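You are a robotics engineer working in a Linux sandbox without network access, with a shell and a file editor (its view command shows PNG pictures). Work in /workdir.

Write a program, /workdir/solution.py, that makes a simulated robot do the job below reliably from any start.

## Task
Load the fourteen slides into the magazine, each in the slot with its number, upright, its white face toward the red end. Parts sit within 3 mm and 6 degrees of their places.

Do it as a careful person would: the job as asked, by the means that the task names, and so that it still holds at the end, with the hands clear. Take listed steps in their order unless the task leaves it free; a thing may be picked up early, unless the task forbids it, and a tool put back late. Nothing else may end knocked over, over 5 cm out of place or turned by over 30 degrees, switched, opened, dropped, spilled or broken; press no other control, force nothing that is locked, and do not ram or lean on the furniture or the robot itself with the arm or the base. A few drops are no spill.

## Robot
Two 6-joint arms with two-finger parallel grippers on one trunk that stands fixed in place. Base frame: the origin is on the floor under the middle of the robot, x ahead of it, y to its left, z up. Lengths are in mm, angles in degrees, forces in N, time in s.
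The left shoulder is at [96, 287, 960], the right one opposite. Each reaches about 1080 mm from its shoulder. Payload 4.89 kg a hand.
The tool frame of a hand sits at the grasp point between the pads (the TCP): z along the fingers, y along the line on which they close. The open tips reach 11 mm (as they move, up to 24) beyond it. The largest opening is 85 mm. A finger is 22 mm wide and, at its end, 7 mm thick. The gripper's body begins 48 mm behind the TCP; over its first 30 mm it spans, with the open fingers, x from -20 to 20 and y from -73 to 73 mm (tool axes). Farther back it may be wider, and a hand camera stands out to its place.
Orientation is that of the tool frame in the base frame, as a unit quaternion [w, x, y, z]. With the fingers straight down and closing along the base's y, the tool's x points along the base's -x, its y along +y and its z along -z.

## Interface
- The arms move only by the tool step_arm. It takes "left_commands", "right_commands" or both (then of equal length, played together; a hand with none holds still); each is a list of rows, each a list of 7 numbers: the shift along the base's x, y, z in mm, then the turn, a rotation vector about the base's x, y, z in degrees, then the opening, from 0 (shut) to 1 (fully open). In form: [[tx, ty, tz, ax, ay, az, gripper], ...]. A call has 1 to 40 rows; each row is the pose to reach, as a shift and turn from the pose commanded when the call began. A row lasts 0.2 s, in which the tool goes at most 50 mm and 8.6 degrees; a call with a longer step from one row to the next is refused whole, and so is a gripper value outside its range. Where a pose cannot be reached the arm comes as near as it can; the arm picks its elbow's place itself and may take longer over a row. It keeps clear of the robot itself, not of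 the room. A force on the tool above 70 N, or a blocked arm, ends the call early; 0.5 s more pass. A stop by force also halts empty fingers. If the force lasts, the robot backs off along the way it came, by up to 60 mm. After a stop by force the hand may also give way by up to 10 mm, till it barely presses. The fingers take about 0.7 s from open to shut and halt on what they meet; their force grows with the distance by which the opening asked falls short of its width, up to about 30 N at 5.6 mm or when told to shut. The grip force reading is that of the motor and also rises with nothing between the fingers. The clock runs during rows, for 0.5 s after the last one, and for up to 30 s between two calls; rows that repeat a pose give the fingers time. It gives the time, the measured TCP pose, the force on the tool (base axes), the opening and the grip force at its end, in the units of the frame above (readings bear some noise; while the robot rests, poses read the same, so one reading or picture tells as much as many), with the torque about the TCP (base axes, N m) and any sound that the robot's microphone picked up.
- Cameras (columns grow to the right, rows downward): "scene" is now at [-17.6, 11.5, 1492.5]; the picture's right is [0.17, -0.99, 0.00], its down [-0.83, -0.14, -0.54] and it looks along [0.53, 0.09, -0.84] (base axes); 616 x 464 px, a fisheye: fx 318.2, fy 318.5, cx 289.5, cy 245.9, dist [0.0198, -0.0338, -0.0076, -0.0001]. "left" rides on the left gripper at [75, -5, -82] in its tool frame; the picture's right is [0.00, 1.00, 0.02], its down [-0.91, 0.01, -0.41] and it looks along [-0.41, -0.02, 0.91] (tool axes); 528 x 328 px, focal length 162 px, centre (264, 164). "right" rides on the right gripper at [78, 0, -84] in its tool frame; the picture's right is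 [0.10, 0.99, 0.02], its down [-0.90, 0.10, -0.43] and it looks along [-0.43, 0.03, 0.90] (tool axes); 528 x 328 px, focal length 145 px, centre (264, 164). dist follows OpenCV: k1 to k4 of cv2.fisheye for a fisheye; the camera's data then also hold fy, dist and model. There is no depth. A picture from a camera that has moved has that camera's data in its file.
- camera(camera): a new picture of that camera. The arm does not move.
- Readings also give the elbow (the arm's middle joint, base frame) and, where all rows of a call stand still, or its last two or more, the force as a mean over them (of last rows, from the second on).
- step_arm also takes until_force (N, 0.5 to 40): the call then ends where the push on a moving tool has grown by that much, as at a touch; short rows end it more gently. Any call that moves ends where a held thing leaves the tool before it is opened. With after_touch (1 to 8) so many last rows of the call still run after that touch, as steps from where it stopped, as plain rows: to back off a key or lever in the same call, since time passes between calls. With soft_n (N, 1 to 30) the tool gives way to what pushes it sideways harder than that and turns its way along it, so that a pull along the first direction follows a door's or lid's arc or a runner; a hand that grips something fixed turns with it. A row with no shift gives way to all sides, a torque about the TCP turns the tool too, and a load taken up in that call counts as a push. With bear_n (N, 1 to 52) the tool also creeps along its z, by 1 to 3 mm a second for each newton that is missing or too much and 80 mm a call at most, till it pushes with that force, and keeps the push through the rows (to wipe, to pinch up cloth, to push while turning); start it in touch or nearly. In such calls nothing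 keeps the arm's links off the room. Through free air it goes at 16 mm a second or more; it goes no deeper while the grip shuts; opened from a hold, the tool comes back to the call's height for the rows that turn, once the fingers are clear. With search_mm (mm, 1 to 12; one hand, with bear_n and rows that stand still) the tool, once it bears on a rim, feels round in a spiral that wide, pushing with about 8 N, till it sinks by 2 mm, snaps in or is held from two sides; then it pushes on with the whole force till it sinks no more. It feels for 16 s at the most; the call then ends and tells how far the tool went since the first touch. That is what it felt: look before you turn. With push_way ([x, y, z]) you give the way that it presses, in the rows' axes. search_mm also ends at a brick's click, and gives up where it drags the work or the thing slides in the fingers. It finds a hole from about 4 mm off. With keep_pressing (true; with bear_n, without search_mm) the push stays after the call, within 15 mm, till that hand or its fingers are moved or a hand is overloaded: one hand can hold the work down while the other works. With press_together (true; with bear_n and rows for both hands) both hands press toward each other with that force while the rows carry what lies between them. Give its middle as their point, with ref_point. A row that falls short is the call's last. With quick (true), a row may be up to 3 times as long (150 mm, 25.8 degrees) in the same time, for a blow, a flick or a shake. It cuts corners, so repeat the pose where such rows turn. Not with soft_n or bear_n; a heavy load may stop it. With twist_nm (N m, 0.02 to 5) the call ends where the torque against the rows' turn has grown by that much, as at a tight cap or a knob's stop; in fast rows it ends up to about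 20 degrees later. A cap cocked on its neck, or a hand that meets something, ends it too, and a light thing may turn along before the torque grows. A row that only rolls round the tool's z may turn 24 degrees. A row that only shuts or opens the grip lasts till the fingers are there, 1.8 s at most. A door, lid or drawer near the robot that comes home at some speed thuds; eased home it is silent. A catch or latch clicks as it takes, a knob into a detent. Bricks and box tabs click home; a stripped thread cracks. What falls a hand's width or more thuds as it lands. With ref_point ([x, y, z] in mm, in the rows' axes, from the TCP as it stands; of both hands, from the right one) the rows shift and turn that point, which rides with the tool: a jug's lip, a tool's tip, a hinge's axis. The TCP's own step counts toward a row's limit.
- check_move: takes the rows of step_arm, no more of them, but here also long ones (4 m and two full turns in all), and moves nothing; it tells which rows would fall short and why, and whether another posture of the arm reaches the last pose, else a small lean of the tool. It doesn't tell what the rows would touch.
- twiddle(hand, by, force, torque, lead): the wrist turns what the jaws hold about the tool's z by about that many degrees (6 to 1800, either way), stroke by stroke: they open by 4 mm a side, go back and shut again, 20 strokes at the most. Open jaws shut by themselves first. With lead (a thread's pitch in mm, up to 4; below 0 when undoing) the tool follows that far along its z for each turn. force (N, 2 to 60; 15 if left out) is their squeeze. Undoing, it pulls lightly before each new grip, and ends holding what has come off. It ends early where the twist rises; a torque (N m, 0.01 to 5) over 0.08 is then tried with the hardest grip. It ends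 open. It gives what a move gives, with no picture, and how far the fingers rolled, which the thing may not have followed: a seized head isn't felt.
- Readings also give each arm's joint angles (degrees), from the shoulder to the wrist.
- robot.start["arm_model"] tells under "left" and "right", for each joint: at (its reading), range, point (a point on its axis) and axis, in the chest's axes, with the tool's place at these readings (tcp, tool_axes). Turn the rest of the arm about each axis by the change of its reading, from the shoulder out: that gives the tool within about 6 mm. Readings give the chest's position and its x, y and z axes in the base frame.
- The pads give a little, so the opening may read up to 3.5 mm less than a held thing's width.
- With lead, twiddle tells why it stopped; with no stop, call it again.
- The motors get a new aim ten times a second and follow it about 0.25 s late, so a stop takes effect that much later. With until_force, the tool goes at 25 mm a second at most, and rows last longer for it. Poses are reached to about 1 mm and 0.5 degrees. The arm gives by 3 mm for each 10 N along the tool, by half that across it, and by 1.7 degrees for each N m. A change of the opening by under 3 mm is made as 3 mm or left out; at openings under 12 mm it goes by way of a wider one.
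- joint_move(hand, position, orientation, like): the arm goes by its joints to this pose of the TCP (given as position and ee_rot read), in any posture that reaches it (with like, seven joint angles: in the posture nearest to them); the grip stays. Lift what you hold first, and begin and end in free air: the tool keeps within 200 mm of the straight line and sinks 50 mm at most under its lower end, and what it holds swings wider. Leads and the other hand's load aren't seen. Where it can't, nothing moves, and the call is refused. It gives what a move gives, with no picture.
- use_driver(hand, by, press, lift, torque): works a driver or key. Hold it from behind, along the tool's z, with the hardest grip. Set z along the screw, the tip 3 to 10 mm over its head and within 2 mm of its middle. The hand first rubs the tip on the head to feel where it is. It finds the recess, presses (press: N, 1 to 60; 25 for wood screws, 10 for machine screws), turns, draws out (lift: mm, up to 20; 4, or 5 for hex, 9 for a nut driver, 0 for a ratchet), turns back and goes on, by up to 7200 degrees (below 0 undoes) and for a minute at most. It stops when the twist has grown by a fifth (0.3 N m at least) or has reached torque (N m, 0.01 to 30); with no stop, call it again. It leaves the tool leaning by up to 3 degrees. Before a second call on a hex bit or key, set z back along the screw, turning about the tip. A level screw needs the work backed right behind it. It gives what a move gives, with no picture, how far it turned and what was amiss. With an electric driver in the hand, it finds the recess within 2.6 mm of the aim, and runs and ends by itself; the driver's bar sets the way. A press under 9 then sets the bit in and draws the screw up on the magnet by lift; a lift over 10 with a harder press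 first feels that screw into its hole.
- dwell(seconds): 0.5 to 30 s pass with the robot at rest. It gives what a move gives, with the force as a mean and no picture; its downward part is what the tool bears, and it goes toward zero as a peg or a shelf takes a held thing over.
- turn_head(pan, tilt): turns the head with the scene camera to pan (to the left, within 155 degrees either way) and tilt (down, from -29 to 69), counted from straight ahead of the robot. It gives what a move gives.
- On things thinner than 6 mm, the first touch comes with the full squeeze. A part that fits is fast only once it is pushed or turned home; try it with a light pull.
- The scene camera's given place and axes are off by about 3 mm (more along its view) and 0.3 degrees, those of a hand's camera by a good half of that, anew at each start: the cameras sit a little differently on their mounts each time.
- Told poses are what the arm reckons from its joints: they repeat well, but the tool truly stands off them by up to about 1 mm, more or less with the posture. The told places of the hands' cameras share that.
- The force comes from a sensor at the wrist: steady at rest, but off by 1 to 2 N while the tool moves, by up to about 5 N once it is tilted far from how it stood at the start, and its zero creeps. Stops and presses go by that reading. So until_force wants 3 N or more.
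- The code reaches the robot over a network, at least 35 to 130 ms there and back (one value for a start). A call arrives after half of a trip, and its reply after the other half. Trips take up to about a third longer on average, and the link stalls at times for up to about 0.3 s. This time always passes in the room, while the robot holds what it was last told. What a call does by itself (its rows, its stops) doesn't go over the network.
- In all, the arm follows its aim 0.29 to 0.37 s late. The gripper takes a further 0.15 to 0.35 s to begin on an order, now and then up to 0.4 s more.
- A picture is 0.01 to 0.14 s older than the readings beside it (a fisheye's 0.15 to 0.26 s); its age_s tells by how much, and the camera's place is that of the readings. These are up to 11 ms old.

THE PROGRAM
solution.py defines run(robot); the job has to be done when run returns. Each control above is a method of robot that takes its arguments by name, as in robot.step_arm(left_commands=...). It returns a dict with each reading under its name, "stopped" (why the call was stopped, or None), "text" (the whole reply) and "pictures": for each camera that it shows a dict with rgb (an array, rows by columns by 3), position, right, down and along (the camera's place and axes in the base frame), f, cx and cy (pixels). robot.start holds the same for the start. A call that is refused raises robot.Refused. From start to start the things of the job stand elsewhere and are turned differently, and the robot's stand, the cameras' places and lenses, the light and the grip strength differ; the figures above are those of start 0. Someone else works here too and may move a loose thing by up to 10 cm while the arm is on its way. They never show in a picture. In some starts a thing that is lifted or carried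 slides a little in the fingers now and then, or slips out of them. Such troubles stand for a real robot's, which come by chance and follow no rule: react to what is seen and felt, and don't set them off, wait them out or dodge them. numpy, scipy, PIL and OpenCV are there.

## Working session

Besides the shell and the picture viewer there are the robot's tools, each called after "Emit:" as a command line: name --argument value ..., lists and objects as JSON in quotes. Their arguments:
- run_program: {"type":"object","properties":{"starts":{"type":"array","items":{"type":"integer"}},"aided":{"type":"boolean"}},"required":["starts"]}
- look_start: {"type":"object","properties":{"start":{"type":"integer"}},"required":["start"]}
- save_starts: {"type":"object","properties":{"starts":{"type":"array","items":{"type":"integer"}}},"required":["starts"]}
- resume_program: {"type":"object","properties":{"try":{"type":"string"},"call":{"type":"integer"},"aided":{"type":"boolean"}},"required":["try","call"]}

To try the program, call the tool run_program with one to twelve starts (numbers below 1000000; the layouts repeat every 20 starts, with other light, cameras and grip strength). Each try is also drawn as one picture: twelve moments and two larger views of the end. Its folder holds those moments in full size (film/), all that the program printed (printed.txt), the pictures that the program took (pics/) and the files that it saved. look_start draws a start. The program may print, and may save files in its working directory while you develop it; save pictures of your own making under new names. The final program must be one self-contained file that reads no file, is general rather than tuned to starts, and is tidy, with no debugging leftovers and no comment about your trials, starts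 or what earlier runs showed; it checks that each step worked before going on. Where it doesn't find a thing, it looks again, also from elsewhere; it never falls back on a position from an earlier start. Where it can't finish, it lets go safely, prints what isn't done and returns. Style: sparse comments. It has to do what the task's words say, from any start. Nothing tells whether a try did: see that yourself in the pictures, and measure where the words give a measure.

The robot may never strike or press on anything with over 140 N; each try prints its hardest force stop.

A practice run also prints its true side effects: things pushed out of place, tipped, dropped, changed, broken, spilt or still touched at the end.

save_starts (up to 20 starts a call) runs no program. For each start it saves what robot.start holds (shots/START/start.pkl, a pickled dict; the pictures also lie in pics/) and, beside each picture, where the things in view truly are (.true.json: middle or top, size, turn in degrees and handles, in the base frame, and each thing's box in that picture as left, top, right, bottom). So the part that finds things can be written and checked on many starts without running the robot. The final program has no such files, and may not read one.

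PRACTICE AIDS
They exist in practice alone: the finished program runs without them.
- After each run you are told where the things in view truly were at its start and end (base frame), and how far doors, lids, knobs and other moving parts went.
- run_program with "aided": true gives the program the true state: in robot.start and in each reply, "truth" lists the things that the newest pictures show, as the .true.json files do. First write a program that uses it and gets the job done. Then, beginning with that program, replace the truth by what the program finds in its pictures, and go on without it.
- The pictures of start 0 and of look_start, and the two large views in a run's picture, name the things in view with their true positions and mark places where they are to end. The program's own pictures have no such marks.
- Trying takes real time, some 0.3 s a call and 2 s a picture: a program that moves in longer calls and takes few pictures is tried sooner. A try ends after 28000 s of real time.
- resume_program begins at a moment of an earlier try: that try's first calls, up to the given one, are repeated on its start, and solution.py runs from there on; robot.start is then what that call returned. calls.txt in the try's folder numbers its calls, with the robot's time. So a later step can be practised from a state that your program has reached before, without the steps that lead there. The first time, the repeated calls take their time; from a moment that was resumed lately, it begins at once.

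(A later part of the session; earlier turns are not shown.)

```bash
cd /workdir && cat src/d_plan.py
```

```text
# ---------------------------------------------------------------- planning

def contact(holds):
    """The area of a slide's edge that lies under a pad. A hold is the slide's pose in the tool frame."""
    spots = np.mgrid[-24.5:25, -1:2, 1:2].reshape(3, -1)
    normals = holds[..., :3, 0]
    points = np.stack([unit(np.cross(normals, (0, 1, 0))), normals, holds[..., :3, 3]], axis=-1) @ spots
    return ((abs(points[..., 0, :]) < 11) & (points[..., 2, :] < TIP)).sum(-1)


def firm(holds):
    """Whether a hold still works when it comes out a little off."""
    return np.minimum(*[contact(shift(x, 0, 2.5) @ holds) for x in (-2.5, 2.5)]) >= 12


def edge_holds():
    """All ways to hold a slide by two opposite edges, the plainest first, and a cost for each."""
    options = []
    for (across, depth), lean, along, flip, quarter in product(
            ((0, 1.2), (0, 6), (-8, 1.2), (8, 1.2)), range(0, 360, 15), (-19, -16.2, -8, 0, 8, 16.2, 19),
            (0, 180), (0, 90)):
        hold = shift(across, 0, TIP - depth) @ turn("y", lean) @ shift(z=along) @ turn("ZX", [flip, quarter])
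        if contact(hold) >= 14 and lowest(hold @ SLIDE_BOX)[0] > -12:
            cost = (0.2 * abs(across) + 0.4 * abs(along - 16.2 * np.cos(np.radians(lean))) + 0.02 * quarter
                    + 0.1 * abs((lean + 45) % 90 - 45) + max(0, 28 - contact(hold)))
            options.append((cost, hold))
    return map(np.array, zip(*sorted(options, key=itemgetter(0))))


HOLD_COSTS, HOLDS = edge_holds()


def release_height(holds):
    """How far over its seat a slide is let go, so that the pads stay above its neighbours."""
    pads = (DOWN @ inv(holds))[..., None, :, :] @ PADS
    return np.maximum(SIDE / 2 + 1 - lowest(pads).min(-1), 0)


def backed(tool, height):
    """The pose from which open fingers come down past the gripped edges."""
    closing = tool[:3, 1]
    return shift(*height * unit((0, 0, 1) - closing[2] * closing)) @ tool


def eye_pose(arm, target, azimuth, away, height, tilt):
    """The tool pose that puts the hand's camera so far before and above a point."""
    return (shift(*target) @ turn("z", azimuth) @ shift(-away, 0, height) @ turn("y", -tilt) @ DOWN
            @ shift(*-arm.told_mount[:3, 3]))


def reading_holds(arm, count=8000):
    """Slide poses in the tool frame that show the white face to the hand's camera, the clearest first."""
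    random = np.random.default_rng(0)
    places = unit(random.uniform((-0.9, -0.6, 1), (0.9, 0.6, 1), (count, 3))) * random.uniform(90, 150, (count, 1))
    poses = nudge(np.c_[places, Rotation.from_quat(random.normal(size=(count, 4))).as_rotvec(degrees=True)])
    merits = -(poses[:, :3, 0] * places).sum(1) / length(places) ** 2
    return arm.told_mount @ poses[np.argsort(-merits)[:count // 4]]


def partners(hold, others, room):
    """Those of the other holds in which the second hand keeps clear of the first."""
    tools = hold @ inv(others)
    opened, closed = gripper_boxes(WIDE), gripper_boxes(SIDE)
    first = joined([opened, closed[:4]])
    second = joined([first, shift(z=-35) @ opened, shift(z=-70) @ opened])
    for k in np.flatnonzero((tools[:, 2, 2] > -0.2) & (tools[:, 2, 2] < 0.65)):
        if gap(first, tools[k] @ opened) > room and gap(first, tools[k] @ second) > room:
            yield others[k]


class Bench:
    """What is known of the things on the table, and the poses that follow from it."""

    def __init__(self, arms):
        self.arms = arms
        self.table = np.mean(TABLE_RANGE)
        self.middle = self.magazine = None
        self.stands, self.loose, self.seated = [], [], set()
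        self.setbacks = []

    def loaded(self, without=None):
        return joined(slot_pose(self.magazine, number) @ SLIDE_BOX for number in self.seated - {without})

    def fixtures(self):
        return joined([self.magazine @ MAGAZINE_BOXES, self.loaded(), *[stand @ STAND_BOXES for stand in self.stands]])

    def obstacles(self, without=None):
        return joined([self.fixtures(), *[slide.pose @ SLIDE_BOX for slide in self.loose if slide is not without]])

    def proof_needed(self, pose, others):
        """The rating from which a slide is believed in: higher for an odd pose, endless where it could not rest."""
        box, bearers = pose @ SLIDE_BOX, joined([self.obstacles(), *[other @ SLIDE_BOX for other in others]])
        foot = lowest(box)[0] - self.table
        if min(foot, gap(box, bearers)) > 5 or gap(box, joined([self.magazine @ DIVIDERS, self.loaded()])) < -2.5:
            return np.inf
        plain = abs(pose[2, :3]).max() > 0.999 and abs(foot - STEPS).min() < 2.5
        return 0.4 if plain and gap(box, self.magazine @ MAGAZINE_SPACE) > 0 else 0.48

    def discover(self, views, centre):
        """Adds the slides near a place that are not known yet."""
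        known = [slide.pose for slide in self.loose] + [slot_pose(self.magazine, number) for number in self.seated]
        masked = [view.among(self.fixtures()).beside(known) for view in views]
        for pose in find_slides(masked, self.table, centre, 160, self.obstacles(), self.proof_needed):
            upright = max(pose @ SYMMETRIES, key=lambda turned: facing(views[0].eye, turned) - turned[2, 2])
            self.loose.append(Slide(upright, views))

    def occupied(self, slot, views):
        """Whether the views show a slide's edges over a slot."""
        hiding = joined([self.magazine @ MAGAZINE_BOXES, self.loaded(slot)])
        poses = np.array([slot_pose(self.magazine, slot) @ shift(x) for x in (-1, 0, 1)])
        return score(SLIDE, [view.among(hiding) for view in views], poses, 1.0).max() > 0.66

    def nearest_arms(self, place):
        """The arms with empty hands."""
        return sorted((arm for arm in self.arms if arm.held is None),
                      key=lambda arm: -arm.side * (place[1] - self.middle[1]))

    def allows(self, arm, *tools):
        """Whether the arm reaches the poses without unwinding its wrist, and its forearm stays over the work."""
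        if not all(arm.reaches(tool, self.table) for tool in tools):
            return False
        angles, _, ends = map(np.array, zip(*map(arm.posture, tools)))
        ahead, aside = (ends - self.middle).T[:2]
        over_work = abs(aside) < 370 + np.clip(1.5 * (ahead + 275), 0, 170)
        return np.ptp(angles[:, 3]) < 90 and (over_work | (abs(ends[:, 1]) < abs(arm.base[1]))).all()

    def bare_spot(self):
        """A place near the magazine with nothing round it."""
        centre = self.magazine[:3, 3]
        places = centre + np.mgrid[-220:1:20, -200:201:20, :1].reshape(3, -1).T
        obstacles, probe = self.obstacles(), boxes([(-1, 1), (-1, 1), (0, CEILING)])
        return min(places, key=lambda place: length(place - centre) + 0.4 * abs(place[1])
                   + 3 * max(0, 75 - gap(shift(*place) @ probe, obstacles)))

    def failures(self, slide):
        return [tool for pose, tool in self.setbacks if distance(pose, slide.pose) < 10]

    def missing(self):
        """How many slides are neither seated nor at a known place where they can be expected to be gripped."""
        return len(NUMBERS) - len(self.seated) - sum(len(self.failures(slide)) < 2 for slide in self.loose)

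    def next_slide(self):
        """What lies on the magazine comes first, then what stands, from the lowest, then what lies, from the top."""
        def rank(slide):
            standing = abs(slide.pose[2, 0]) < 0.1
            return (len(self.failures(slide)), gap(slide.pose @ SLIDE_BOX, self.magazine @ MAGAZINE_SPACE) > 0,
                    not standing, slide.pose[1, 3] < self.middle[1], slide.pose[2, 3] * (1 if standing else -1))

        return min((slide for slide in self.loose if len(self.failures(slide)) < 5), key=rank, default=None)

    def plan_survey(self, centre, swing):
        """An arm and its poses for two slanting views of a place and one from above."""
        def first(arm, azimuth, *stances):
            tools = [eye_pose(arm, centre, azimuth, *stance) for stance in stances]
            return [tool for tool in tools if self.allows(arm, tool)][:1]

        ways = [stand[:3, 0] * np.sign(stand[0, 0]) for stand in self.stands if within(stand, centre, 150)]
        ahead = bearing([*ways, centre][0]) + swing
        for arm in self.nearest_arms(centre):
            slanting = [tool for offset in (-25, 25, 0, -55, 55, -90, 90)
                        for tool in first(arm, ahead + offset, (165, 220, 22), (125, 200, 12), (165, 220, 45))]
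            steep = first(arm, bearing(centre - arm.base),
                          (30, 250, 0), (50, 250, 20), (100, 250, 35), (200, 250, 45), (-70, 250, 0))
            if len(slanting) >= 2 and steep:
                return arm, slanting[:2] + steep
        raise Trouble("a place is out of the hands' sight")

    def plan_peek(self, pose, arms):
        """An arm and its pose for a close look at the band of a standing slide."""
        obstacles, gripper = self.obstacles(), gripper_boxes(WIDE)
        for arm, tilt, swing in product(arms, (0, 20, 35, -20), (0, -18, 18, -36, 36)):
            tool = eye_pose(arm, apply(pose, BAND), bearing(-pose[:3, 0]) + swing, 76, 116, tilt)
            if self.allows(arm, tool, shift(z=40) @ tool) and gap(tool @ gripper, obstacles) > 3:
                return arm, tool
        return None

    def fits(self, arm, hold, slot, lift=120):
        """Whether the arm can put a slide that it holds so into a slot, with reach to spare for the lift."""
        tool = shift(z=release_height(hold)) @ slot_pose(self.magazine, slot) @ inv(hold)
        return (release_height(hold) < 14 and self.allows(arm, tool, shift(z=lift) @ tool)
                and gap(tool @ gripper_boxes(WIDE)[4:], self.fixtures()) > lift / 20)

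    def plan_stopover(self, arm):
        """A free slot in which the held slide can wait for a better grip, and the way round."""
        def neighbours(slot):
            return len(self.seated & {slot - 1, slot + 1})

        for slot, face in product(sorted(set(NUMBERS) - self.seated, key=neighbours), SYMMETRIES[:2]):
            if neighbours(slot) < 2 and self.fits(arm, arm.held @ face, slot):
                return slot, face
        return None

    def plan_pick(self, slide):
        """The arm, hold and opening with which a slide is best taken."""
        number = slide.number(self.seated) or np.mean(NUMBERS)
        obstacles, failures = self.obstacles(slide), self.failures(slide)
        tools = slide.pose @ inv(HOLDS)
        leans = np.degrees(np.arccos(np.clip(-tools[:, 2, 2], -1, 1)))
        costs = HOLD_COSTS + 0.2 * leans + 3 * (HOLDS[:, 0, 0] < -0.5)
        for failure in failures:
            costs += 25 * (abs(tools[:, :3, 1] @ failure[:3, 1]) > 0.9) / (1 + distance(tools, failure) / 10)
        possible = (leans < 50) & (lowest(tools[:, None] @ PADS).min(1) > self.table - 3)
        plainest = shift(z=TIP + 15) @ SYMMETRIES[:2]
        finishers = {arm for arm in self.arms for hold in plainest if self.fits(arm, hold, number)}
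        best = (np.inf, None)
        for k in filter(possible.__getitem__, np.argsort(costs)):
            for extra, arm in zip((0, 12), self.nearest_arms(slide.pose[:3, 3])):
                cost = costs[k] + extra
                if cost >= best[0] or not self.allows(arm, tools[k], backed(tools[k], 60), shift(z=100) @ tools[k]):
                    continue
                if not self.fits(arm, HOLDS[k], number):
                    cost += 40 if finishers - {arm} else 55
                for opening in (WIDE, NARROW):
                    if cost < best[0]:
                        swept = joined(backed(tools[k], height) @ gripper_boxes(width)
                                       for height, width in ((4, SIDE - 4), (4, opening), (40, opening)))
                        room = gap(swept, obstacles)
                        total = cost + WIDE - opening + 8 * max(0, 2.5 - room) + 30 * max(0, -room)
                        if room > -3 and total < best[0]:
                            best = (total, (arm, HOLDS[k], opening))
        if best[1] is None:
            raise Trouble("a slide cannot be gripped where it lies")
        return best[1]

    def plan_meeting(self, spot, holds):
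        """A pose of the slide in the air at which each arm can take up its hold."""
        left, right = (holds[arm][2, :3] for arm in self.arms)
        down, across = unit(left + right), unit(right - left)
        frame = np.eye(4)
        frame[:3, :3] = np.cross(across, -down), across, -down
        for height, pitch, yaw, roll in product((85, 135, 190), (10, 35), (0, -20, 20, -40, 40), (0, -10, 10)):
            pose = shift(*spot) @ shift(z=height) @ turn("ZYX", [yaw, -pitch, roll]) @ frame
            tools = {arm: pose @ inv(hold) for arm, hold in holds.items()}
            if all(self.allows(arm, tool, tool @ shift(z=-STANDOFF)) for arm, tool in tools.items()):
                first, second = (arm.solids(tool) for arm, tool in tools.items())
                both = joined([first, second])
                if (min(gap(first[6:], second), gap(first, second[6:])) > 5 and gap(both, self.obstacles()) > 15
                        and lowest(both).min() > self.table + 25):
                    return pose
        return None

    def plan_show(self, holder, viewer, hold):
        """The slide's pose and the second hand's hold for a look at the face toward the hold's x."""
        spot = self.bare_spot()
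        bands = np.array([(3, y, z) for y in (-9, 9) for z in (-20, 20)])
        for other in partners(hold, reading_holds(viewer), 15):
            eye = apply(inv(other), viewer.told_mount[:3, 3])
            grippers = joined([inv(hold) @ gripper_boxes(SIDE), inv(other) @ gripper_boxes(WIDE)[:5]])
            if first_hit(eye, bands - eye, grippers).min() > 1 and gap(SLIDE_BOX, grippers[-5:]) > 12:
                pose = self.plan_meeting(spot, {holder: hold, viewer: other})
                if pose is not None:
                    return pose, other
        raise Trouble("the slide cannot be shown to the other hand")

    def plan_handover(self, giver, taker, number):
        """The slide's pose and the taker's hold: one that fits the slot, or one from which it can be handed back so."""
        spot = self.bare_spot()
        holds = HOLDS[firm(HOLDS)]
        fitting = {arm: joined(hold[None] for hold in holds if self.fits(arm, hold, number)) for arm in self.arms}

        def meetings(first, hold, second, others):
            for other in partners(hold, others, 2.5):
                pose = self.plan_meeting(spot, {first: hold, second: other})
                if pose is not None:
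                    yield pose, other

        for pose, other in meetings(giver, giver.held, taker, fitting[taker]):
            return pose, other
        for pose, other in meetings(giver, giver.held, taker, holds):
            if next(meetings(taker, other, giver, fitting[giver]), None):
                return pose, other
        raise Trouble("no handover brings the slide upright")
```

```bash
cd /workdir && cat src/e_job.py
```

```text
# ---------------------------------------------------------------- the job

def attempt(step, *arguments):
    """Runs a step and tells whether it worked."""
    try:
        step(*arguments)
    except Trouble as trouble:
        print(f"Setback: {trouble}")
        return False
    return True


class Job(Rig):

    def __init__(self, robot):
        super().__init__(robot)
        self.bench = Bench(self.arms)

    def travel(self, arm, *goals):
        self.park(self.other(arm))
        self.busy = arm
        self.cross(arm, *goals)

    def cross(self, arm, *goals):
        """Goes by the poses, over everything on the table, and comes down gently to the last."""
        body = joined([gripper_boxes(SIDE), NOTHING if arm.held is None else arm.held @ SLIDE_BOX])
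        hang = max(pose[2, 3] - lowest(pose @ body).min() for pose in [arm.aim, *arm.path(goals, 45)])
        start, *above = [shift(z=max(0, self.bench.table + CEILING + hang - pose[2, 3])) @ pose
                         for pose in (arm.aim, *goals)]
        self.move(arm, start, start, *above, speed=45 if arm.held is None else 30)
        if distance(above[-1], goals[-1]) > 0.5:
            self.ease(arm, goals[-1])

    def park(self, *arms):
        for arm in arms or self.arms:
            if distance(arm.aim, arm.home) > 20:
                self.cross(arm, arm.home)

    def overview(self):
        """Finds the stands and the magazine with the head's camera."""
        bench = self.bench
        self.park()
        findings = []
        for pan, tilt in ((5, 46), (-15, 40), (25, 40), (5, 58)):
            self.robot.turn_head(pan=pan, tilt=tilt)
            view = View(self.robot.camera(camera="scene")["pictures"]["scene"])
            stands = find_stands(view, bench.table)
            share, magazine = find_magazine([view], bench.table, stands)
            if share > 0.5:
                findings.append((len(stands) + share, stands, magazine))
            if share > 0.6 and len(stands) == 2:
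                break
        if not findings:
            raise Trouble("the magazine is not to be seen")
        _, bench.stands, bench.magazine = max(findings, key=itemgetter(0))
        bench.middle = np.mean([bench.magazine, *bench.stands], axis=0)[:3, 3]
        bench.loose = []

    def feel_table(self):
        spot = self.bench.bare_spot()
        arm = self.bench.nearest_arms(spot)[0]
        low, high = (shift(*spot[:2], height + tip_reach(0)) @ DOWN for height in TABLE_RANGE)
        arm.opening = 0.0
        self.travel(arm, high)
        if not self.feel(arm, low):
            raise Trouble("the table was not felt")
        self.bench.table = arm.pose[2, 3] - tip_reach(0) + 0.5
        self.move(arm, shift(z=CEILING) @ arm.aim)
        arm.opening = WIDE

    def calibrate_camera(self, arm):
        bench = self.bench
        for swing in (0, 30, -30):
            centre, views = bench.magazine[:3, 3], []
            for azimuth, *stance in ((-120, 20, 205, 0), (-60, 92, 160, 30), (0, 20, 235, 0),
                                     (60, 92, 160, 30), (120, 20, 205, 0)):
                tool = eye_pose(arm, centre, bearing(centre - arm.base) + azimuth + swing, *stance)
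                if bench.allows(arm, tool):
                    self.travel(arm, tool)
                    views.append(self.look(arm))
            if len(views) >= 3:
                share, magazine, error = calibrate(bench.magazine, views)
                if share > 0.85:
                    bench.magazine, arm.mount_error = magazine, error
                    return
            self.overview()
        raise Trouble(f"the {arm.name} camera does not show the magazine")

    def survey(self, centre, swing=0):
        """Looks at a place from three sides and takes in what is there."""
        bench, views = self.bench, []
        arm, tools = bench.plan_survey(centre, swing)
        arm.opening = FULL_OPENING
        for tool in tools:
            self.travel(arm, tool)
            views.append(self.look(arm))
        if not self.follow_fixtures(views, centre):
            self.overview()
            self.follow_fixtures(views, centre)
        bench.loose = [slide for slide in bench.loose if not within(slide.pose, centre, 130)]
        if within(bench.magazine, centre, 130):
            self.inspect([slot for slot in NUMBERS if bench.occupied(slot, views) != (slot in bench.seated)])
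        bench.discover(views, centre)

    def follow_fixtures(self, views, centre):
        """Sharpens the poses of what stands near the middle of the views; tells whether it is still there."""
        bench, shares = self.bench, [1.0]
        for k, stand in enumerate(bench.stands):
            if within(stand, centre, 150):
                share, bench.stands[k] = max((track(STAND, pose, views, (5, 5, 0, 0, 0, 2))
                                              for pose in (stand, stand @ FLIP)), key=itemgetter(0))
                shares.append(share + 0.2)
        if within(bench.magazine, centre, 150):
            views = [view.among(bench.loaded()) for view in views]
            share, bench.magazine = track(MAGAZINE, bench.magazine, views, (4, 4, 0, 0, 0, 1.5))
            shares.append(share)
        return min(shares) > 0.7

    def search(self, place, swing, count):
        """Surveys a place, the stands, the magazine and then the table, until all slides are accounted for."""
        bench = self.bench
        place = np.array([*place[:2], bench.table])
        grid = [bench.middle + (x, y, 0) for x in (-200, 190) for y in range(-400, 401, 200)]
        grid += [bench.middle + (0, y, 0) for y in (-470, 470)]
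        visited = []
        while len(visited) < count and (not visited or bench.missing() > 0):
            groups = [place], [pose[:3, 3] for pose in (*bench.stands, bench.magazine)], grid
            areas = [area for group in groups for area in sorted(group, key=lambda area: length(area - place))
                     if all(length(area - done) > 50 for done in visited)]
            if not areas:
                return
            visited.append(areas[0])
            attempt(self.survey, areas[0], swing)

    def sight_slide(self, arm, slide):
        """Makes sure that the slide is still there, sharpens its pose and tries to read it."""
        hiding = self.bench.obstacles(slide)
        view = self.look(arm).among(hiding)
        _, pose = refine_slide(slide.pose, [view, *[old.among(hiding) for old in slide.views]], credit=0.7)
        if slide_rating([view], pose[None], 2.0, credit=0.7)[0] < 0.3:
            raise Trouble("a slide is not where it was seen")
        slide.views = [*slide.views, view]
        slide.pose = slide.read(view, pose)

    def approach(self, arm, slide, tool):
        """Comes down to a pose near a slide, after a look from above."""
        if length(difference(arm.aim, tool)) > 20:
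            tips = lowest(tool @ PADS).min()
            self.travel(arm, shift(z=max(0, self.bench.table + CEILING - tips)) @ tool)
            self.sight_slide(arm, slide)
        self.ease(arm, tool)
        self.sight_slide(arm, slide)

    def examine(self, slide):
        """Looks for the number on both faces of a standing slide; a face that can't be seen is taken to be white."""
        for _ in range(2):
            plan = self.bench.plan_peek(slide.pose, self.bench.nearest_arms(slide.pose[:3, 3]))
            if plan is None or slide.evidence.any() or slide.pose[2, 2] > -0.85:
                return
            self.busy, tool = plan
            self.busy.opening = WIDE
            self.approach(self.busy, slide, tool)
            if not slide.evidence.any():
                slide.pose = slide.pose @ FLIP

    def close_on(self, arm, pose):
        self.grip(arm, SQUEEZE)
        if abs(arm.width - SIDE) > 3:
            raise Trouble(f"the {arm.name} hand did not get hold of the slide")
        hold = inv(arm.pose) @ pose
        arm.held = shift(y=-hold[1, 3]) @ hold

    def pick(self, slide):
        arm, hold, opening = self.bench.plan_pick(slide)
        self.busy, arm.opening = arm, opening
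        tool = slide.pose @ inv(hold)
        top = 2 * slide.pose[2, 3] - lowest(slide.pose @ SLIDE_BOX)[0]
        self.approach(arm, slide, backed(tool, max(15, top + 6 - lowest(tool @ PADS).min())))
        tool = min(slide.pose @ SYMMETRIES @ inv(hold), key=lambda pose: length(difference(tool, pose)))
        if self.feel(arm, backed(tool, 14), backed(tool, 0 if firm(hold) else -7)):
            self.move(arm, backed(arm.aim, TIP - tip_reach(opening) - 1))
            if not contact(inv(backed(arm.aim, -3)) @ slide.pose):
                raise Trouble("the fingers met something before they were round the slide")
        self.close_on(arm, slide.pose)
        self.bench.loose.remove(slide)
        self.move(arm, shift(z=25) @ arm.aim, speed=10)
        if self.sight_hold(arm, slide) < 0.2:
            self.feel(arm, shift(z=-25) @ arm.aim)
            arm.held = None
            raise Trouble("what was lifted does not look like a slide")
        return arm

    def sight_hold(self, arm, slide, *viewers):
        """Sees how the slide sits in the fingers and tries to read it. Gives the rating."""
        hiding = joined([self.bench.obstacles(), arm.pose @ gripper_boxes(SIDE)[:5]])
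        views = [self.look(viewer).among(hiding).relative_to(arm.pose) for viewer in (arm, *viewers)]
        rating, hold = find_hold(arm.held, views)
        if rating > 0.3:
            arm.held = hold
        for view in views:
            arm.held = slide.read(view, arm.held)
        return rating

    @contextmanager
    def meeting(self, holder, tool, other_tool):
        """Brings the hands together, and afterwards draws back the one that is empty."""
        other = self.other(holder)
        other.opening = WIDE
        self.travel(holder, tool)
        self.cross(other, other_tool @ shift(z=-STANDOFF))
        try:
            yield
        finally:
            for arm in (other, holder):
                if arm.held is None:
                    self.grip(arm, WIDE)
                    self.move(arm, arm.aim @ shift(z=-STANDOFF), speed=20)

    def show(self, holder, slide, face):
        viewer, hold = self.other(holder), holder.held @ face
        pose, other = self.bench.plan_show(holder, viewer, hold)
        with self.meeting(holder, pose @ inv(hold), pose @ inv(other)):
            self.move(viewer, pose @ inv(other), speed=25)
            self.sight_hold(holder, slide, viewer)

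    def identify(self, arm, slide):
        """The number of the held slide, if need be with the help of the other hand's camera."""
        if not slide.evidence.any() and facing(arm.told_mount[:3, 3], arm.held) > 0:
            arm.held = arm.held @ FLIP
        for looks in range(3):
            number = slide.number(self.bench.seated)
            if number is not None:
                return number
            if looks < 2:
                self.show(arm, slide, FLIP if looks and not slide.evidence.any() else np.eye(4))
        raise Trouble("a slide's number cannot be read")

    def hand_over(self, giver, slide, number):
        taker = self.other(giver)
        pose, hold = self.bench.plan_handover(giver, taker, number)
        with self.meeting(giver, pose @ inv(giver.held), pose @ inv(hold)):
            self.move(taker, pose @ inv(hold) @ shift(z=-25), speed=25)
            self.sight_hold(giver, slide, taker)
            tool = giver.pose @ giver.held @ inv(hold)
            self.ease(taker, tool @ shift(z=-20), tool)
            self.close_on(taker, giver.pose @ giver.held)
            giver.held, self.busy = None, taker
        self.sight_hold(taker, slide, giver)
        return taker

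    def sight_magazine(self, arm, view):
        """Sharpens the magazine's pose from close by. Gives the share of its outline that was found."""
        bench = self.bench
        hiding = joined([bench.loaded(), NOTHING if arm.held is None else arm.pose @ arm.held @ SLIDE_BOX])
        share, magazine = fit(MAGAZINE, bench.magazine, [view.among(hiding)], (0.5, 1.5, 0, 0, 0, 0.5))
        if share > IN_PLACE:
            bench.magazine = magazine
        return share

    def line_up(self, arm, slide, slot, face):
        """Brings the slide over a slot from the magazine's side."""
        bench = self.bench
        for least in (IN_PLACE, IN_PLACE, 0.55):
            above = shift(z=64) @ slot_pose(bench.magazine, slot) @ face @ inv(arm.held)
            aside = np.copysign(80, apply(inv(bench.magazine), arm.aim[:3, 3])[1])
            beside = shift(*bench.magazine[:3, 1] * aside) @ above
            there = distance(arm.aim, above) < 60
            self.travel(arm, beside if bench.allows(arm, beside, above) and not there else above, above)
            if self.sight_magazine(arm, self.look(arm)) > least:
                self.sight_hold(arm, slide)
                return
            self.survey(bench.magazine[:3, 3])
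        raise Trouble("the magazine is not where it was seen")

    def insert(self, arm, slide, slot, face=np.eye(4)):
        bench = self.bench
        for offsets in (((0, 0), (0, 1.1), (0, -1.1)), ((0, 0), (0, 2), (0, -2), (2.5, 0), (-2.5, 0))):
            self.line_up(arm, slide, slot, face)
            seat = slot_pose(bench.magazine, slot) @ face
            for k, offset in enumerate(offsets):
                goal = shift(*bench.magazine[:2, :2] @ offset, release_height(arm.held)) @ seat @ inv(arm.held)
                lifted = shift(z=5 if k else 0) @ arm.aim
                self.move(arm, lifted, shift(z=lifted[2, 3] - goal[2, 3]) @ goal, speed=10)
                self.feel(arm, goal)
                short = arm.pose[2, 3] - goal[2, 3]
                if short < 2.5 and self.sight_magazine(arm, self.look(arm)) > 0.55:
                    arm.held, slide.pose, slide.views = None, seat, []
                    self.grip(arm, WIDE)
                    return
                if not 2.5 < short < 18:
                    break
        raise Trouble(f"the slide does not go into slot {slot}")

    def inspect(self, slots):
        """Reads slides in the magazine; only those that show the right number at the right place count as seated."""
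        bench = self.bench
        for slot in slots:
            arms = [arm for arm in (self.busy, self.other(self.busy)) if arm.held is None]
            plan = bench.plan_peek(slot_pose(bench.magazine, slot), arms)
            if plan is None:
                continue
            arm, tool = plan
            arm.opening = WIDE
            self.travel(arm, tool)
            view = self.look(arm)
            share = self.sight_magazine(arm, view)
            seat = slot_pose(bench.magazine, slot)
            match = read_band(view, seat)
            bench.loose = [slide for slide in bench.loose if distance(slide.pose, seat) > 6]
            if match[NUMBERS.index(slot)] > max(0.72, match.max() - 0.04):
                bench.seated.add(slot)
            elif share < 0.55:
                raise Trouble("the magazine is not where it was seen")
            else:
                bench.seated.discard(slot)
                if bench.occupied(slot, [view]):
                    bench.loose.append(Slide(seat, [view]))

    def load(self, slide):
        bench = self.bench
        self.examine(slide)
        arm = self.pick(slide)
        number = self.identify(arm, slide)
        self.inspect(bench.seated & {number})
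        if number in bench.seated:
            raise Trouble(f"a second slide reads {number}")
        for regrips in range(5):
            if bench.fits(arm, arm.held, number, lift=55):
                break
            if not regrips and (stopover := bench.plan_stopover(arm)):
                self.insert(arm, slide, *stopover)
                bench.loose.append(slide)
                arm = self.pick(slide)
            else:
                arm = self.hand_over(arm, slide, number)
        else:
            raise Trouble(f"slide {number} does not come upright")
        self.insert(arm, slide, number)
        bench.seated.add(number)
        self.inspect([number])
        if number not in bench.seated:
            raise Trouble(f"slide {number} is not seen in its slot")

    def let_go(self):
        """Empties both hands: what one still holds is set down on the bare table."""
        for arm in sorted(self.arms, key=lambda arm: arm.held is not None):
            if arm.held is not None:
                with suppress(Trouble):
                    tool = shift(*self.bench.bare_spot()) @ DOWN
                    sunk = self.bench.table - lowest(tool @ joined([PADS, arm.held @ SLIDE_BOX])).min()
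                    self.travel(arm, shift(z=sunk + 40) @ tool)
                    self.feel(arm, shift(z=sunk - 10) @ tool)
                arm.held = None
            if arm.opening < NARROW:
                self.grip(arm, min(max(NARROW, arm.width + 6), FULL_OPENING))

    def load_all(self):
        bench = self.bench
        self.move_both({arm: [arm.home] for arm in self.arms})
        self.overview()
        self.feel_table()
        self.overview()
        for arm in self.arms:
            self.calibrate_camera(arm)
        for stand in bench.stands:
            attempt(self.survey, stand[:3, 3])
        for swing in (20, -20, 45, -45, 0):
            while len(bench.setbacks) < 40 and (slide := bench.next_slide()):
                if not attempt(self.load, slide):
                    bench.setbacks.append((slide.pose, self.busy.pose))
                    attempt(self.let_go)
                    self.search(self.busy.pose[:3, 3], 0, 8)
            self.search(bench.magazine[:3, 3], swing, 20)
            if attempt(self.inspect, NUMBERS) and len(bench.seated) == len(NUMBERS):
                return


def run(robot):
    job = Job(robot)
    for step in (job.load_all, job.let_go, job.park):
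        attempt(step)
    missing = sorted(set(NUMBERS) - job.bench.seated)
    print(f"Not done: slides {missing} are not in their slots." if missing else "All slides are in their slots.")
```

```bash
cd /workdir && sed -n 170,225p src/b_vision.py; cat build.sh dev/ed.py dev/n.sh dev/mkdrop.sh dev/drop.py dev/rec.py; cat dev/rp.py dev/rp2.py
```

```text
        before, peaks, after = slopes[:, :-2], slopes[:, 1:-1], slopes[:, 2:]
        places = offsets[4:-4] + 0.125 * (before - after) / np.minimum(before - 2 * peaks + after, -1e-6)
        merits = np.sqrt(peaks) * (peaks >= before) * (peaks > after) * (peaks > 0.7)
        best = (merits * np.exp(-(offsets[4:-4] / reach) ** 2)).argmax(1)
        found = self.project(middles[seen]) + normals * places[np.arange(len(best)), best, None]
        return seen, found, normals, merits.max(1) > 0


# ---------------------------------------------------------------- fitting

def balance(matched, shown):
    """The share of an outline that was found; edges along each axis have to agree."""
    shares = (matched + 0.5) / (shown + 2)
    weights = np.sqrt(shown) + 1e-9
    return np.exp((weights * np.log(shares)).sum(-1) / weights.sum(-1))


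def score(outline, views, poses, tolerance):
    parts = np.array_split(poses, 1 + len(poses) * len(outline.middles) // 100000)
    return np.concatenate([balance(*sum(view.agreement(outline, part, tolerance) for view in views)) for part in parts])


def polish(rate, pose, spread, tolerances=(3.0, 2.2, 1.6, 1.2, 1.0), count=150):
    """A narrowing random search round a pose."""
    random = np.random.default_rng(0)
    for k, tolerance in enumerate(tolerances):
        steps = random.normal(size=(count, 6)) * spread * 0.6 ** k
        steps[0] = 0
        scores = rate(advance(pose, steps), tolerance)
        pose = advance(pose, steps[scores.argmax()])
    return scores.max(), pose


def adjust(outline, views, sights, placings, state, reach):
    """A robust least-squares step. placings maps a state to the thing's pose as each view shows it."""
    def misses(values):
        return np.concatenate([((view.project(apply(pose, outline.middles[seen])) - found) * normals).sum(1)
                               for view, pose, (seen, found, normals, _) in zip(views, placings(values), sights)])

    trust, first = np.concatenate([sight[3] for sight in sights]), misses(state)
    prior, change = np.eye(len(state)), np.zeros(len(state))
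    slopes = np.array([(misses(state + 0.01 * step) - first) / 0.01 for step in prior])
    for scale in np.linspace(reach, reach / 3, 6):
        weighted = slopes * 3 * trust / (1 + ((first + change @ slopes) / scale) ** 2) ** 2
        change = -np.linalg.solve(weighted @ slopes.T + prior, weighted @ first + state)
    ways = np.concatenate([outline.ways[sight[0]] for sight in sights])
    return balance(trust / (1 + (misses(state + change) / 1.3) ** 4) @ ways, ways.sum(0)), state + change


def fit(outline, pose, views, slack):
    """Lays an outline on the edges near it. Gives the share of it that was found, and its pose."""
    state = np.zeros(6)
    for reach in (2.5, 1.75, 1.5):
        sights = [view.sight(outline, advance(pose, state * slack), reach) for view in views]
        share, state = adjust(outline, views, sights, lambda s: [advance(pose, s * slack)] * len(views), state, reach)
    return share, advance(pose, state * slack)
#!/bin/sh
cd /workdir && cat src/*.py "$@" > solution.py && python -m py_compile solution.py && wc -l solution.py
def sub(f,a,b,n=1):
    f='/workdir/'+f; s=open(f).read(); assert s.count(a)==n,(s.count(a),a); open(f,'w').write(s.replace(a,b))
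def between(f,a,b,new):
    f='/workdir/'+f; s=open(f).read(); assert s.count(a)==1,(s.count(a),a); i=s.index(a); j=s.index(b,i+1) if b else len(s); open(f,'w').write(s[:i]+new+s[j:])
A,B,C,D,E='src/a_geom.py','src/b_vision.py','src/c_arm.py','src/d_plan.py','src/e_job.py'
#!/bin/sh
# n.sh RUN [a b] : condensed notes
sed 's/slide_rating //; s/stopped in row [0-9]* //; s/: the force on the tool changed by as.*//' /workdir/runs/$1/notes.txt | awk -v a=${2:-0} -v b=${3:-99999} '$1>=a && $1<=b' | cut -c1-170
#!/bin/sh
# mkdrop.sh count prob magshare seed
echo "DROPS, DROPP, DROPMAG, DROPSEED = $1, $2, $3, $4" > /tmp/dp.py; /workdir/build.sh dev/rec.py /tmp/dp.py dev/drop.py

_play = Rig.play; _drops = [0]; _rg = []
def _dropping(self, paths, **options):
    if not _rg: _rg.append(np.random.default_rng(int(abs(self.robot.start['pictures']['left']['rgb'].astype(int).sum())) + DROPSEED))
    rg = _rg[0]; (arm, poses), *_ = paths.items(); b = self.bench
    if arm.held is not None and not options and len(poses) > 6 and _drops[0] < DROPS and rg.random() < DROPP and self.other(arm).held is None:
        zone = b.magazine @ boxes([(-100, 100), (-50, 50), (0, 300)])
        if rg.random() > DROPMAG: zone = joined(s @ boxes([(-85, 85), (-115, 115), (0, 300)]) for s in b.stands)
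        rows = [k for k, p in enumerate(poses[:34]) if k and gap(p @ arm.held @ np.diag([.1, .1, .1, 1])[None], zone) < 0]
        if rows:
            k = int(rg.choice(rows)); _drops[0] += 1
            R = arm.rows(poses[:k + 1] + poses[k:k + 1] * 4)
            for r in R[max(0, k - int(rg.integers(0, 2))):]: r[6] = 60 / 85
            arm.read(self.robot.step_arm(**{arm.name + '_commands': R})); arm.aim = arm.pose; arm.opening = 60.0
            arm.held, self.busy = None, arm
            _P('DROP', _s(arm.pose), 'mag', apply(inv(b.magazine), arm.pose[:3, 3]).round())
            raise Trouble('injected drop')
    return _play(self, paths, **options)
Rig.play = _dropping


import pickle as _pickle, traceback as _tb, sys as _sys, time as _time
np.set_printoptions(suppress=True, precision=1, linewidth=200)
_notes = open('notes.txt', 'w'); _R = []
def _P(*a): print(len(_R[0].log) - 1, *a, file=_notes, flush=True)
def _where():
    f = _sys._getframe(2); o = []
    while f:
        if isinstance(f.f_locals.get('self'), Job) and f.f_code.co_name not in ('play', 'look', 'load_all', 'load'): o.append(f.f_code.co_name)
        f = f.f_back
    return '/'.join(o[::-1])
class _Rec:
    def __init__(s, robot):
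        s._r = robot; s.start = robot.start; s.Refused = robot.Refused; s.log = [('start', {}, robot.start)]
    def __getattr__(s, name):
        f = getattr(s._r, name)
        def call(**kw):
            r = f(**kw); keep = dict(r)
            if name != 'camera': keep.pop('pictures', None); keep.pop('truth', None)
            j = _R[1] if len(_R) > 1 else None; b = j and j.bench
            st = j and dict(mag=b.magazine, stands=list(b.stands), loose=[x.pose for x in b.loose], seated=set(b.seated), table=b.table, held=[a.held for a in j.arms], err=[a.mount_error for a in j.arms], middle=b.middle)
            s.log.append((name, dict(kw, tag=_where(), state=st), keep))
            if r.get('stopped'): _P('STOP', _where(), r['stopped'][:70])
            return r
        return call
def _spy(owner, name, show):
    f = owner[name] if isinstance(owner, dict) else getattr(owner, name)
    def g(*a, **k):
        t = _time.process_time()
        try: r = f(*a, **k)
        except Trouble as e: _P('TROUBLE', name, e); raise
        m = show(r, *a); t = _time.process_time() - t
        if m is not None: _P(name, m, '(%.0fs)' % t if t > 8 else '')
        return r
    owner.__setitem__(name, g) if isinstance(owner, dict) else setattr(owner, name, g)
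def _v(T): return difference(np.eye(4), T)
def _s(T): return '%s n%s z%s' % ((T[:3, 3] - (0, 0, _R[1].bench.table)).round(), T[:3, 0], T[:3, 2])
_G = globals()
_spy(Job, '__init__', lambda r, j, *a: _R.append(j))
_spy(_G, 'calibrate', lambda r, m, v: '%.2f %s %s n=%d' % (r[0], difference(m, r[1]), _v(r[2]), len(v)))
_spy(_G, 'find_magazine', lambda r, *a: '%.2f %s' % (r[0], _v(r[1])))
_spy(_G, 'find_hold', lambda r, h, v: '%.2f d%s n=%d' % (r[0], difference(h, r[1]), len(v)))
_spy(_G, 'read_band', lambda r, *a: '%d %.2f %.2f' % (r.argmax() + 1, r.max(), np.sort(r)[-2]) if r.max() > .6 or 'inspect' in _where() else None)
_spy(_G, 'fit', lambda r, o, p, *a: 'mag %.2f %s' % (r[0], _v(inv(p) @ r[1])[[0, 1, 5]]) if _where().endswith('sight_magazine') else None)
_spy(_G, 'track', lambda r, o, p, *a: '%s %.2f %s' % ('mag' if o is MAGAZINE else 'stand', r[0], difference(p, r[1])[[0, 1, 5]]) if 'calib' not in _where() else None)
_spy(_G, 'slide_rating', lambda r, v, p, t, *a: 'sight %.2f' % r[0] if _sys._getframe(2).f_code.co_name == 'sight_slide' else None)
_spy(_G, 'find_slides', lambda r, v, t, c, *a: '%s: ' % c[:2].round() + ' '.join('%.2f%s' % (slide_rating(v, p[None], 1.)[0], '' if abs(p[2, 2]) > .99 else _s(p)) for p in r))
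_spy(Bench, 'plan_pick', lambda r, b, s: '%s %s %s slide %s' % (r[0].name, _v(r[1]), r[2], _s(s.pose)))
_spy(Bench, 'plan_show', lambda r, *a: '%s %s' % (_s(r[0]), _v(r[1])))
_spy(Bench, 'plan_handover', lambda r, *a: '%s %s' % (_s(r[0]), _v(r[1])))
_spy(Bench, 'plan_stopover', lambda r, *a: r and '%d %d' % (r[0], r[1][0, 0]))
_spy(Job, 'survey', lambda *a: None)
_spy(Job, 'inspect', lambda r, j, s: '%s seated %d loose %d' % (s, len(j.bench.seated), len(j.bench.loose)) if len(s) and 'survey' in _where() or len(s) > 1 else None)
_spy(Job, 'feel_table', lambda r, j: '%.1f' % j.bench.table)
_spy(Job, 'load', lambda r, j, s: 'DONE %d t=%.0f' % (len(j.bench.seated), [x[2] for x in _R[0].log if 'clock' in x[2]][-1]['clock']))
_run = run
def run(robot):
    rec = _Rec(robot); _R.append(rec)
    try:
        _run(rec)
    except Exception:
        print(_tb.format_exc()[-900:])
    finally:
        _pickle.dump(rec.log, open('rec.pkl', 'wb'))
from common import *
import functools
@functools.lru_cache(1)
def log(run): return pickle.load(open(glob.glob(f'/workdir/runs/{run}/rec.pkl')[0],'rb'))
@functools.lru_cache(1)
def shots(run):
    out={}; rd=None
    for i,(n,k,r) in enumerate(log(run)):
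        if 'left_position' in r: rd=r
        if n=='camera':
            p=dict(r['pictures'][k['camera']]); p.update(tag=k['tag'],cam=k['camera'],truth=r.get('truth') or [],read=rd,call=i,st=k['state']); out[i]=p
    return out
def vw(p): return View(p) if p['cam']=='scene' else mk(p,p['st']['err'][p['cam']=='right'])
def fixt(st): return joined([st['mag']@MAGAZINE_BOXES]+[slot_pose(st['mag'],n)@SLIDE_BOX for n in st['seated']]+[s@STAND_BOXES for s in st['stands']])
def items(p):
    st=p['st']; o=[(MAGAZINE,st['mag'],(0,255,255))]+[(STAND,s,(255,255,0)) for s in st['stands']]+[(SLIDE,s,(0,255,0)) for s in st['loose']]
    return o+[(SLIDE,tool(p,c)@h,(255,0,255)) for c,h in zip(('left','right'),st['held']) if h is not None]
def surveys(run):
    P=[p for p in shots(run).values() if p['tag'].endswith('survey')]; L=log(run)
    for i in range(len(P)-2):
        g=P[i:i+3]
        if g[2]['call']-g[0]['call']<=6 and g[2]['position'][2]-g[2]['st']['table']>240 and all(q['position'][2]-q['st']['table']<240 for q in g[:2]): yield g,L[min(g[2]['call']+1,len(L)-1)][1]['state']
if __name__=='__main__':
    # rp.py run scale cols overlay calls...
    run,k,cols,ov=sys.argv[1],float(sys.argv[2]),int(sys.argv[3]),int(sys.argv[4]); ims=[]
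    for c in sys.argv[5:]:
        p=shots(run)[min(shots(run),key=lambda i:abs(i-int(c)))]; im=draw(vw(p),items(p) if ov else [],k)
        if k>2: h,w=im.shape[:2]; im=im[h//4:h*3//4+h//8,w//4:w*3//4].copy()
        cv2.putText(im,'%d %s'%(p['call'],p['tag'][-28:]),(3,16),0,.55,(255,255,0),1); ims.append(im)
    grid(ims,cols,gamma=.7)
# rp2.py scale cols overlay run:call ...
from rp import *
k,cols,ov=float(sys.argv[1]),int(sys.argv[2]),int(sys.argv[3]); ims=[]
for a in sys.argv[4:]:
    run,cs=a.split(':')
    for c in cs.split(','):
        p=shots(run)[min(shots(run),key=lambda i:abs(i-int(c)))]; im=draw(vw(p),items(p) if ov else [],k)
        if k>=2: h,w=im.shape[:2]; im=im[h//8:h*3//4+h//8,w//4:w*3//4].copy()
        cv2.putText(im,'%s %d %s'%(run[9:],p['call'],p['tag'][-28:]),(3,16),0,.55,(255,255,0),1); ims.append(im)
grid(ims,cols,gamma=.65)
```

```bash
cd /workdir && cat dev/common.py; echo ----; cat dev/t40.py; echo ----; cat dev/t37.py; echo ----; cat dev/t36.py; echo ----; cat dev/t24.py; echo ----; cat dev/t22.py; ls runs; ls shots; df -h . | tail -1
```

```text
import sys,time,os
sys.path.insert(0,'/workdir/dev')
from data import *
exec(compile(''.join(open(f).read() for f in sorted(glob.glob('/workdir/src/*.py'))),'/workdir/dev/_all.py','exec'))
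open('/workdir/dev/_all.py','w').write(''.join(open(f).read() for f in sorted(glob.glob('/workdir/src/*.py'))))
np.set_printoptions(suppress=True,precision=2,linewidth=170)
def tool(p,cam=None):
    cam=cam or p['cam']; r=p['read']; w,x,y,z_=r[cam+'_ee_rot']; T=shift(*r[cam+'_position']); T[:3,:3]=Rotation.from_quat([x,y,z_,w]).as_matrix(); return T
def mk(p,e=np.eye(4)):
    return View(p,e).among(tool(p)@gripper_boxes(p['read'][p['cam']+'_width'])[:5])
def tmag(L):
    m=[t for p in L for t in p['truth'] if t['name']=='slide magazine'][0]; return shift(*m['centre'][:2],m['foot_top_z'][0])@turn('z',m['yaw'])
def tstands(L):
    o=[]
    for p in L:
        for t in p['truth']:
            if t['name']=='sorting stand' and all(length(q[:2,3]-t['centre'][:2])>100 for q in o): o.append(shift(*t['centre'][:2],t['foot_top_z'][0])@turn('z',t['yaw']+90))
    return o
def draw(v,items,k=2,im=None):
    if im is None: im=cv2.resize(v.rgb,None,fx=k,fy=k,interpolation=cv2.INTER_CUBIC).clip(0,255).astype(np.uint8)
    for o,T,c in items:
        m=apply(T,o.middles); h=o.halves@T[:3,:3].T*.5
        tw=apply(inv(T),v.eye)-o.middles
        ok=((o.faces@tw[...,None])[...,0].max(1)>0)&(first_hit(v.eye,m-v.eye,T@o.solids)>1)&v.shows(m)
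        for a,b in zip(v.project(m-h)[ok],v.project(m+h)[ok]): cv2.line(im,tuple((((a+.5)*k-.5)*16).astype(int)),tuple((((b+.5)*k-.5)*16).astype(int)),c,1,cv2.LINE_AA,4)
    return im
RUNS=[f'006_start{s}' for s in (1,4,5,6,7,9)]+[f'007_start{s}' for s in (21,22,24,27)]+[f'009_start{s}' for s in (25,26,29,41,44)]
CAL=pickle.load(open('/workdir/dev/cal.pkl','rb')) if os.path.exists('/workdir/dev/cal.pkl') else {}
----
from t22 import *
from rp import log
def frame(s):
    m=bench(s).middle; V=[View(pickle.load(open(f'shots/{s+d}/start.pkl','rb'))['pictures']['scene']) for d in (0,20)]
    def con(F,P):
        t=0
        for v in V:
            Q=apply(F,P); l=np.log(v.colours(v.project(Q)).mean(-1).clip(0)+10); t+=(np.diff(l)[:,0].clip(-.5,.5)*v.shows(Q).all(1)).sum()
        return t
    F=find_table_edge(V[0],m); F=max((F@turn('z',a)@shift(x) for a in np.arange(-2,2.1,.25) for x in range(-10,11,2)),key=lambda F:con(F,np.mgrid[-3:4:6,-550:401:10,:1].T[0]))
    y=max(range(-720,-560,2),key=lambda y:con(F@shift(0,y)@turn('z',90),np.mgrid[-3:4:6,-500:-10:10,:1].T[0])); print(s,round(bearing(F[:3,0]),1),y,end=' | ')
    return F@shift(0,y)
if __name__=='__main__':
  FR={s:frame(s) for s in range(10)}; pickle.dump(FR,open('dev/frames.pkl','wb'))
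  ims=[np.full((500,700,3),255,np.uint8) for _ in range(2)]; pxs=[lambda p:(int((p[0]+450)*1.5),int((1200-p[1])*1.5)),lambda p:(int((p[1]-900)*2.5),int((720-p[2])*1.5))]
  for x in range(-400,1,100): cv2.line(ims[0],pxs[0]((x,0)),pxs[0]((x,1200)),(220,)*3); cv2.putText(ims[0],str(x),pxs[0]((x,880)),0,.4,(0,0,0))
  for y in range(900,1200,50): cv2.line(ims[0],pxs[0]((-450,y)),pxs[0]((50,y)),(220,)*3); cv2.putText(ims[0],str(y),pxs[0]((-450,y)),0,.4,(0,0,0)); cv2.putText(ims[1],str(y),pxs[1]((0,y,400)),0,.4,(0,0,0))
  for z in range(450,720,50): cv2.putText(ims[1],str(z),pxs[1]((0,1150,z)),0,.4,(0,0,0))
  late=[]
  for f in sorted(glob.glob('runs/*/rec.pkl')):
    run=f.split('/')[1]; s=int(run.split('start')[1])%20
    if run=='013_start20': continue
    L=log(run); a=Arm('left',L[0][2])
    for i,(n,k,r) in enumerate(L):
        if 'left_elbow' not in r: continue
        a.read(r); e=np.array(r['left_elbow']); end=a.posture(a.pose)[2]; P=apply(inv(FR[s]),np.linspace(e,end,60)); P=P[P[:,2]>480]
        if 'blocked' in (r.get('stopped') or ''): late+=list(P); continue
        for p in P:
            c=(0,0,255) if s==0 else (0,160,0); cv2.circle(ims[0],pxs[0](p),1,c,-1)
            if p[0]<-190: cv2.circle(ims[1],pxs[1](p),1,c,-1)
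  for p in late:
    cv2.circle(ims[0],pxs[0](p),2,(255,0,0),-1)
    if p[0]<-190: cv2.circle(ims[1],pxs[1](p),2,(255,0,0),-1)
  grid(ims,2,gamma=1)
----
from rp import *
for run in sys.argv[1:]:
    L=log(run); a=Arm('left',L[0][2]); seen=set()
    print('start',a.posture(a.pose)[0].round(),L[0][2]['left_elbow'],L[0][2]['left_joint angles'])
    for i,(n,k,r) in enumerate(L):
        if 'blocked' in (r.get('stopped') or ''):
            a.read(r); ps=a.posture(a.pose); key=tuple((ps[2]/20).round())
            if key in seen: continue
            seen.add(key); prev=[x[2] for x in L[:i] if 'left_position' in x[2]][-1]; b=Arm('left',L[0][2]); b.read(prev); g=advance(b.pose,k['left_commands'][-1][:6])
            print(i,k['tag'],'at',ps[0].round(),round(ps[1]),ps[2].round(),r['left_elbow'],r['left_joint angles'],'goal',a.posture(g)[0].round(),a.posture(g)[2].round())
print(np.array(L[0][2]['arm_model']['left']['point'])+[0,0,960])
----
# finder test on survey pickles: t36.py file part
from t25 import *
import t8
def mkb(st):
    b=Bench([]); b.table=st['table']; b.magazine=st['mag']; b.stands=st['stands']; b.seated=st['seated']; return b
if __name__=='__main__':
    D=pickle.load(open(sys.argv[1],'rb')); k=int(sys.argv[2]); T=[];G=[];M=[]
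    for i,o in list(enumerate(D))[:120][k::2]:
        V,st,c,tr=prep(o); b=mkb(st); b.discover(V,c); F=[s.pose for s in b.loose]; W=[v.among(b.fixtures()) for v in V]
        for q in F:
            d=min([length(q[:3,3]-t['centre']) for t in tr],default=99); r=slide_rating(W,q[None],1.)[0]
            T.append(r) if d<8 else G.append((i,round(r,2),round(d),t8.crops(V,q,'%d r%.2f d%.0f'%(i,r,d))))
        M+=[i for t in tr if length((t['centre']-c)[:2])<130 and min([length(q[:3,3]-t['centre']) for q in F],default=99)>8]
    print(len(T),'ghosts',[(g[0],float(g[1]),g[2]) for g in G],'missed',M); pickle.dump([g[3] for g in G],open(f'/tmp/g{k}.pkl','wb'))
----
# dump survey groups of 013 runs into a compact pickle
from rp import *
out=[]
for run in sys.argv[2:]:
    for g,st in surveys(run):
        out.append(dict(run=run,call=g[2]['call'],pics=[{k:v for k,v in p.items() if k!='st'} for p in g],st=st))
    print(run,len(out))
for o in out:
    for p in o['pics']: p['read']={k:v for k,v in p['read'].items() if k not in('pictures','truth','text')}
pickle.dump(out,open(sys.argv[1],'wb'))
----
from t8 import *
import json
def bench(s):
    st=pickle.load(open(f'shots/{s}/start.pkl','rb')); T={}
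    for f in glob.glob(f'shots/{s}/pics/*.true.json'):
        for t in [v for v in json.load(open(f)).values() if isinstance(v,list)][0]:
            if 'centre' in t: T[tuple(t['centre'])]=t
    L=[dict(truth=list(T.values()))]
    b=Bench([Arm(n,st) for n in('left','right')]); b.magazine=tmag(L); b.table=b.magazine[2,3]; b.stands=tstands(L)
    b.loose=[Slide(tp(t),[]) for t in T.values() if t['name']=='mounted slide']
    for sg in(1,-1):
        if not any((x[1,3]-b.magazine[1,3])*sg>0 for x in b.stands):
            P=[x.pose for x in b.loose if (x.pose[1,3]-b.magazine[1,3])*sg>0 and abs(x.pose[2,3]-b.table-47)<3]; c=np.mean(P,0)[:3,3]; n=P[0][:3,0]*np.sign(P[0][0,0])
            b.stands.append(shift(*c[:2],b.table)@turn('z',bearing(n)))
    b.middle=np.mean([b.magazine,*b.stands],0)[:3,3]
    for a in b.arms: a.opening=WIDE
    return b
def tr(f,*a):
    t=time.time()
    try: return f(*a),round(time.time()-t,1)
    except Trouble as e: return None,round(time.time()-t,1)
if __name__=='__main__':
  for s in range(10):
    b=bench(s); o=[]
    for x in b.loose:
        pk=b.plan_peek(x.pose,b.nearest_arms(x.pose[:3,3])); r,t=tr(b.plan_pick,x)
        o.append((pk[0].name[0] if pk else '-')+('X' if not r else r[0].name[0].upper()+'%d'%round(angle(r[1][:3,2],(0,0,1)))+'wg'[int(r[1][0,0]<0)]+('' if b.fits(r[0],r[1],7) else '!')+('n' if r[2]<60 else '')))
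    print(s,[tr(b.plan_survey,c[:3,3],0)[0][0].name[0] for c in b.stands],' '.join(o),t,(b.bare_spot()-b.magazine[:3,3])[:2])
    o=[]
    for a,c in (b.arms,b.arms[::-1]):
        for nm,h in (('can',shift(z=36.5)),('flip',shift(z=36.5)@FLIP),('up',shift(z=36.5)@DOWN),('side',shift(z=36.5)@turn('x',90)),('flat',shift(z=20.3)@turn('y',90)),('flatd',shift(z=20.3)@turn('y',-90)),('flatq',shift(z=20.3)@turn('y',-90)@turn('x',90)),('t30',shift(-8,0,20.3)@turn('y',-30)@shift(z=16.2)@FLIP)):
            a.held=h; a.width=50; r,t=tr(b.plan_show,a,c,h); r2,t2=tr(b.plan_handover,a,c,7); a.held=None
            o.append('%s:%s/%s(%.0f)'%(nm,'%.1f'%facing(c.told_mount[:3,3],r[1]) if r else 'X','X' if not r2 else 1 if b.fits(c,r2[1],7) else 2,t+t2))
    print('   ',' '.join(o),flush=True)
002_start1
003_start2
005_start2
006_start1
006_start4
006_start5
006_start6
006_start7
006_start9
007_start21
007_start22
007_start24
007_start27
008_start25
008_start26
008_start29
008_start44
009_start25
009_start26
009_start29
009_start41
009_start44
010_start26
010_start44
011_start2
011_start20
011_start41
012_start20
013_start2
013_start20
013_start41
014_start20
014_start25
014_start3
014_start8
0
1
2
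20
21
22
23
24
25
26
27
28
29
3
4
40
41
42
43
44
45
46
47
48
49
5
6
7
8
9
/dev/vda        252G  4.8G   77G   6% /
```

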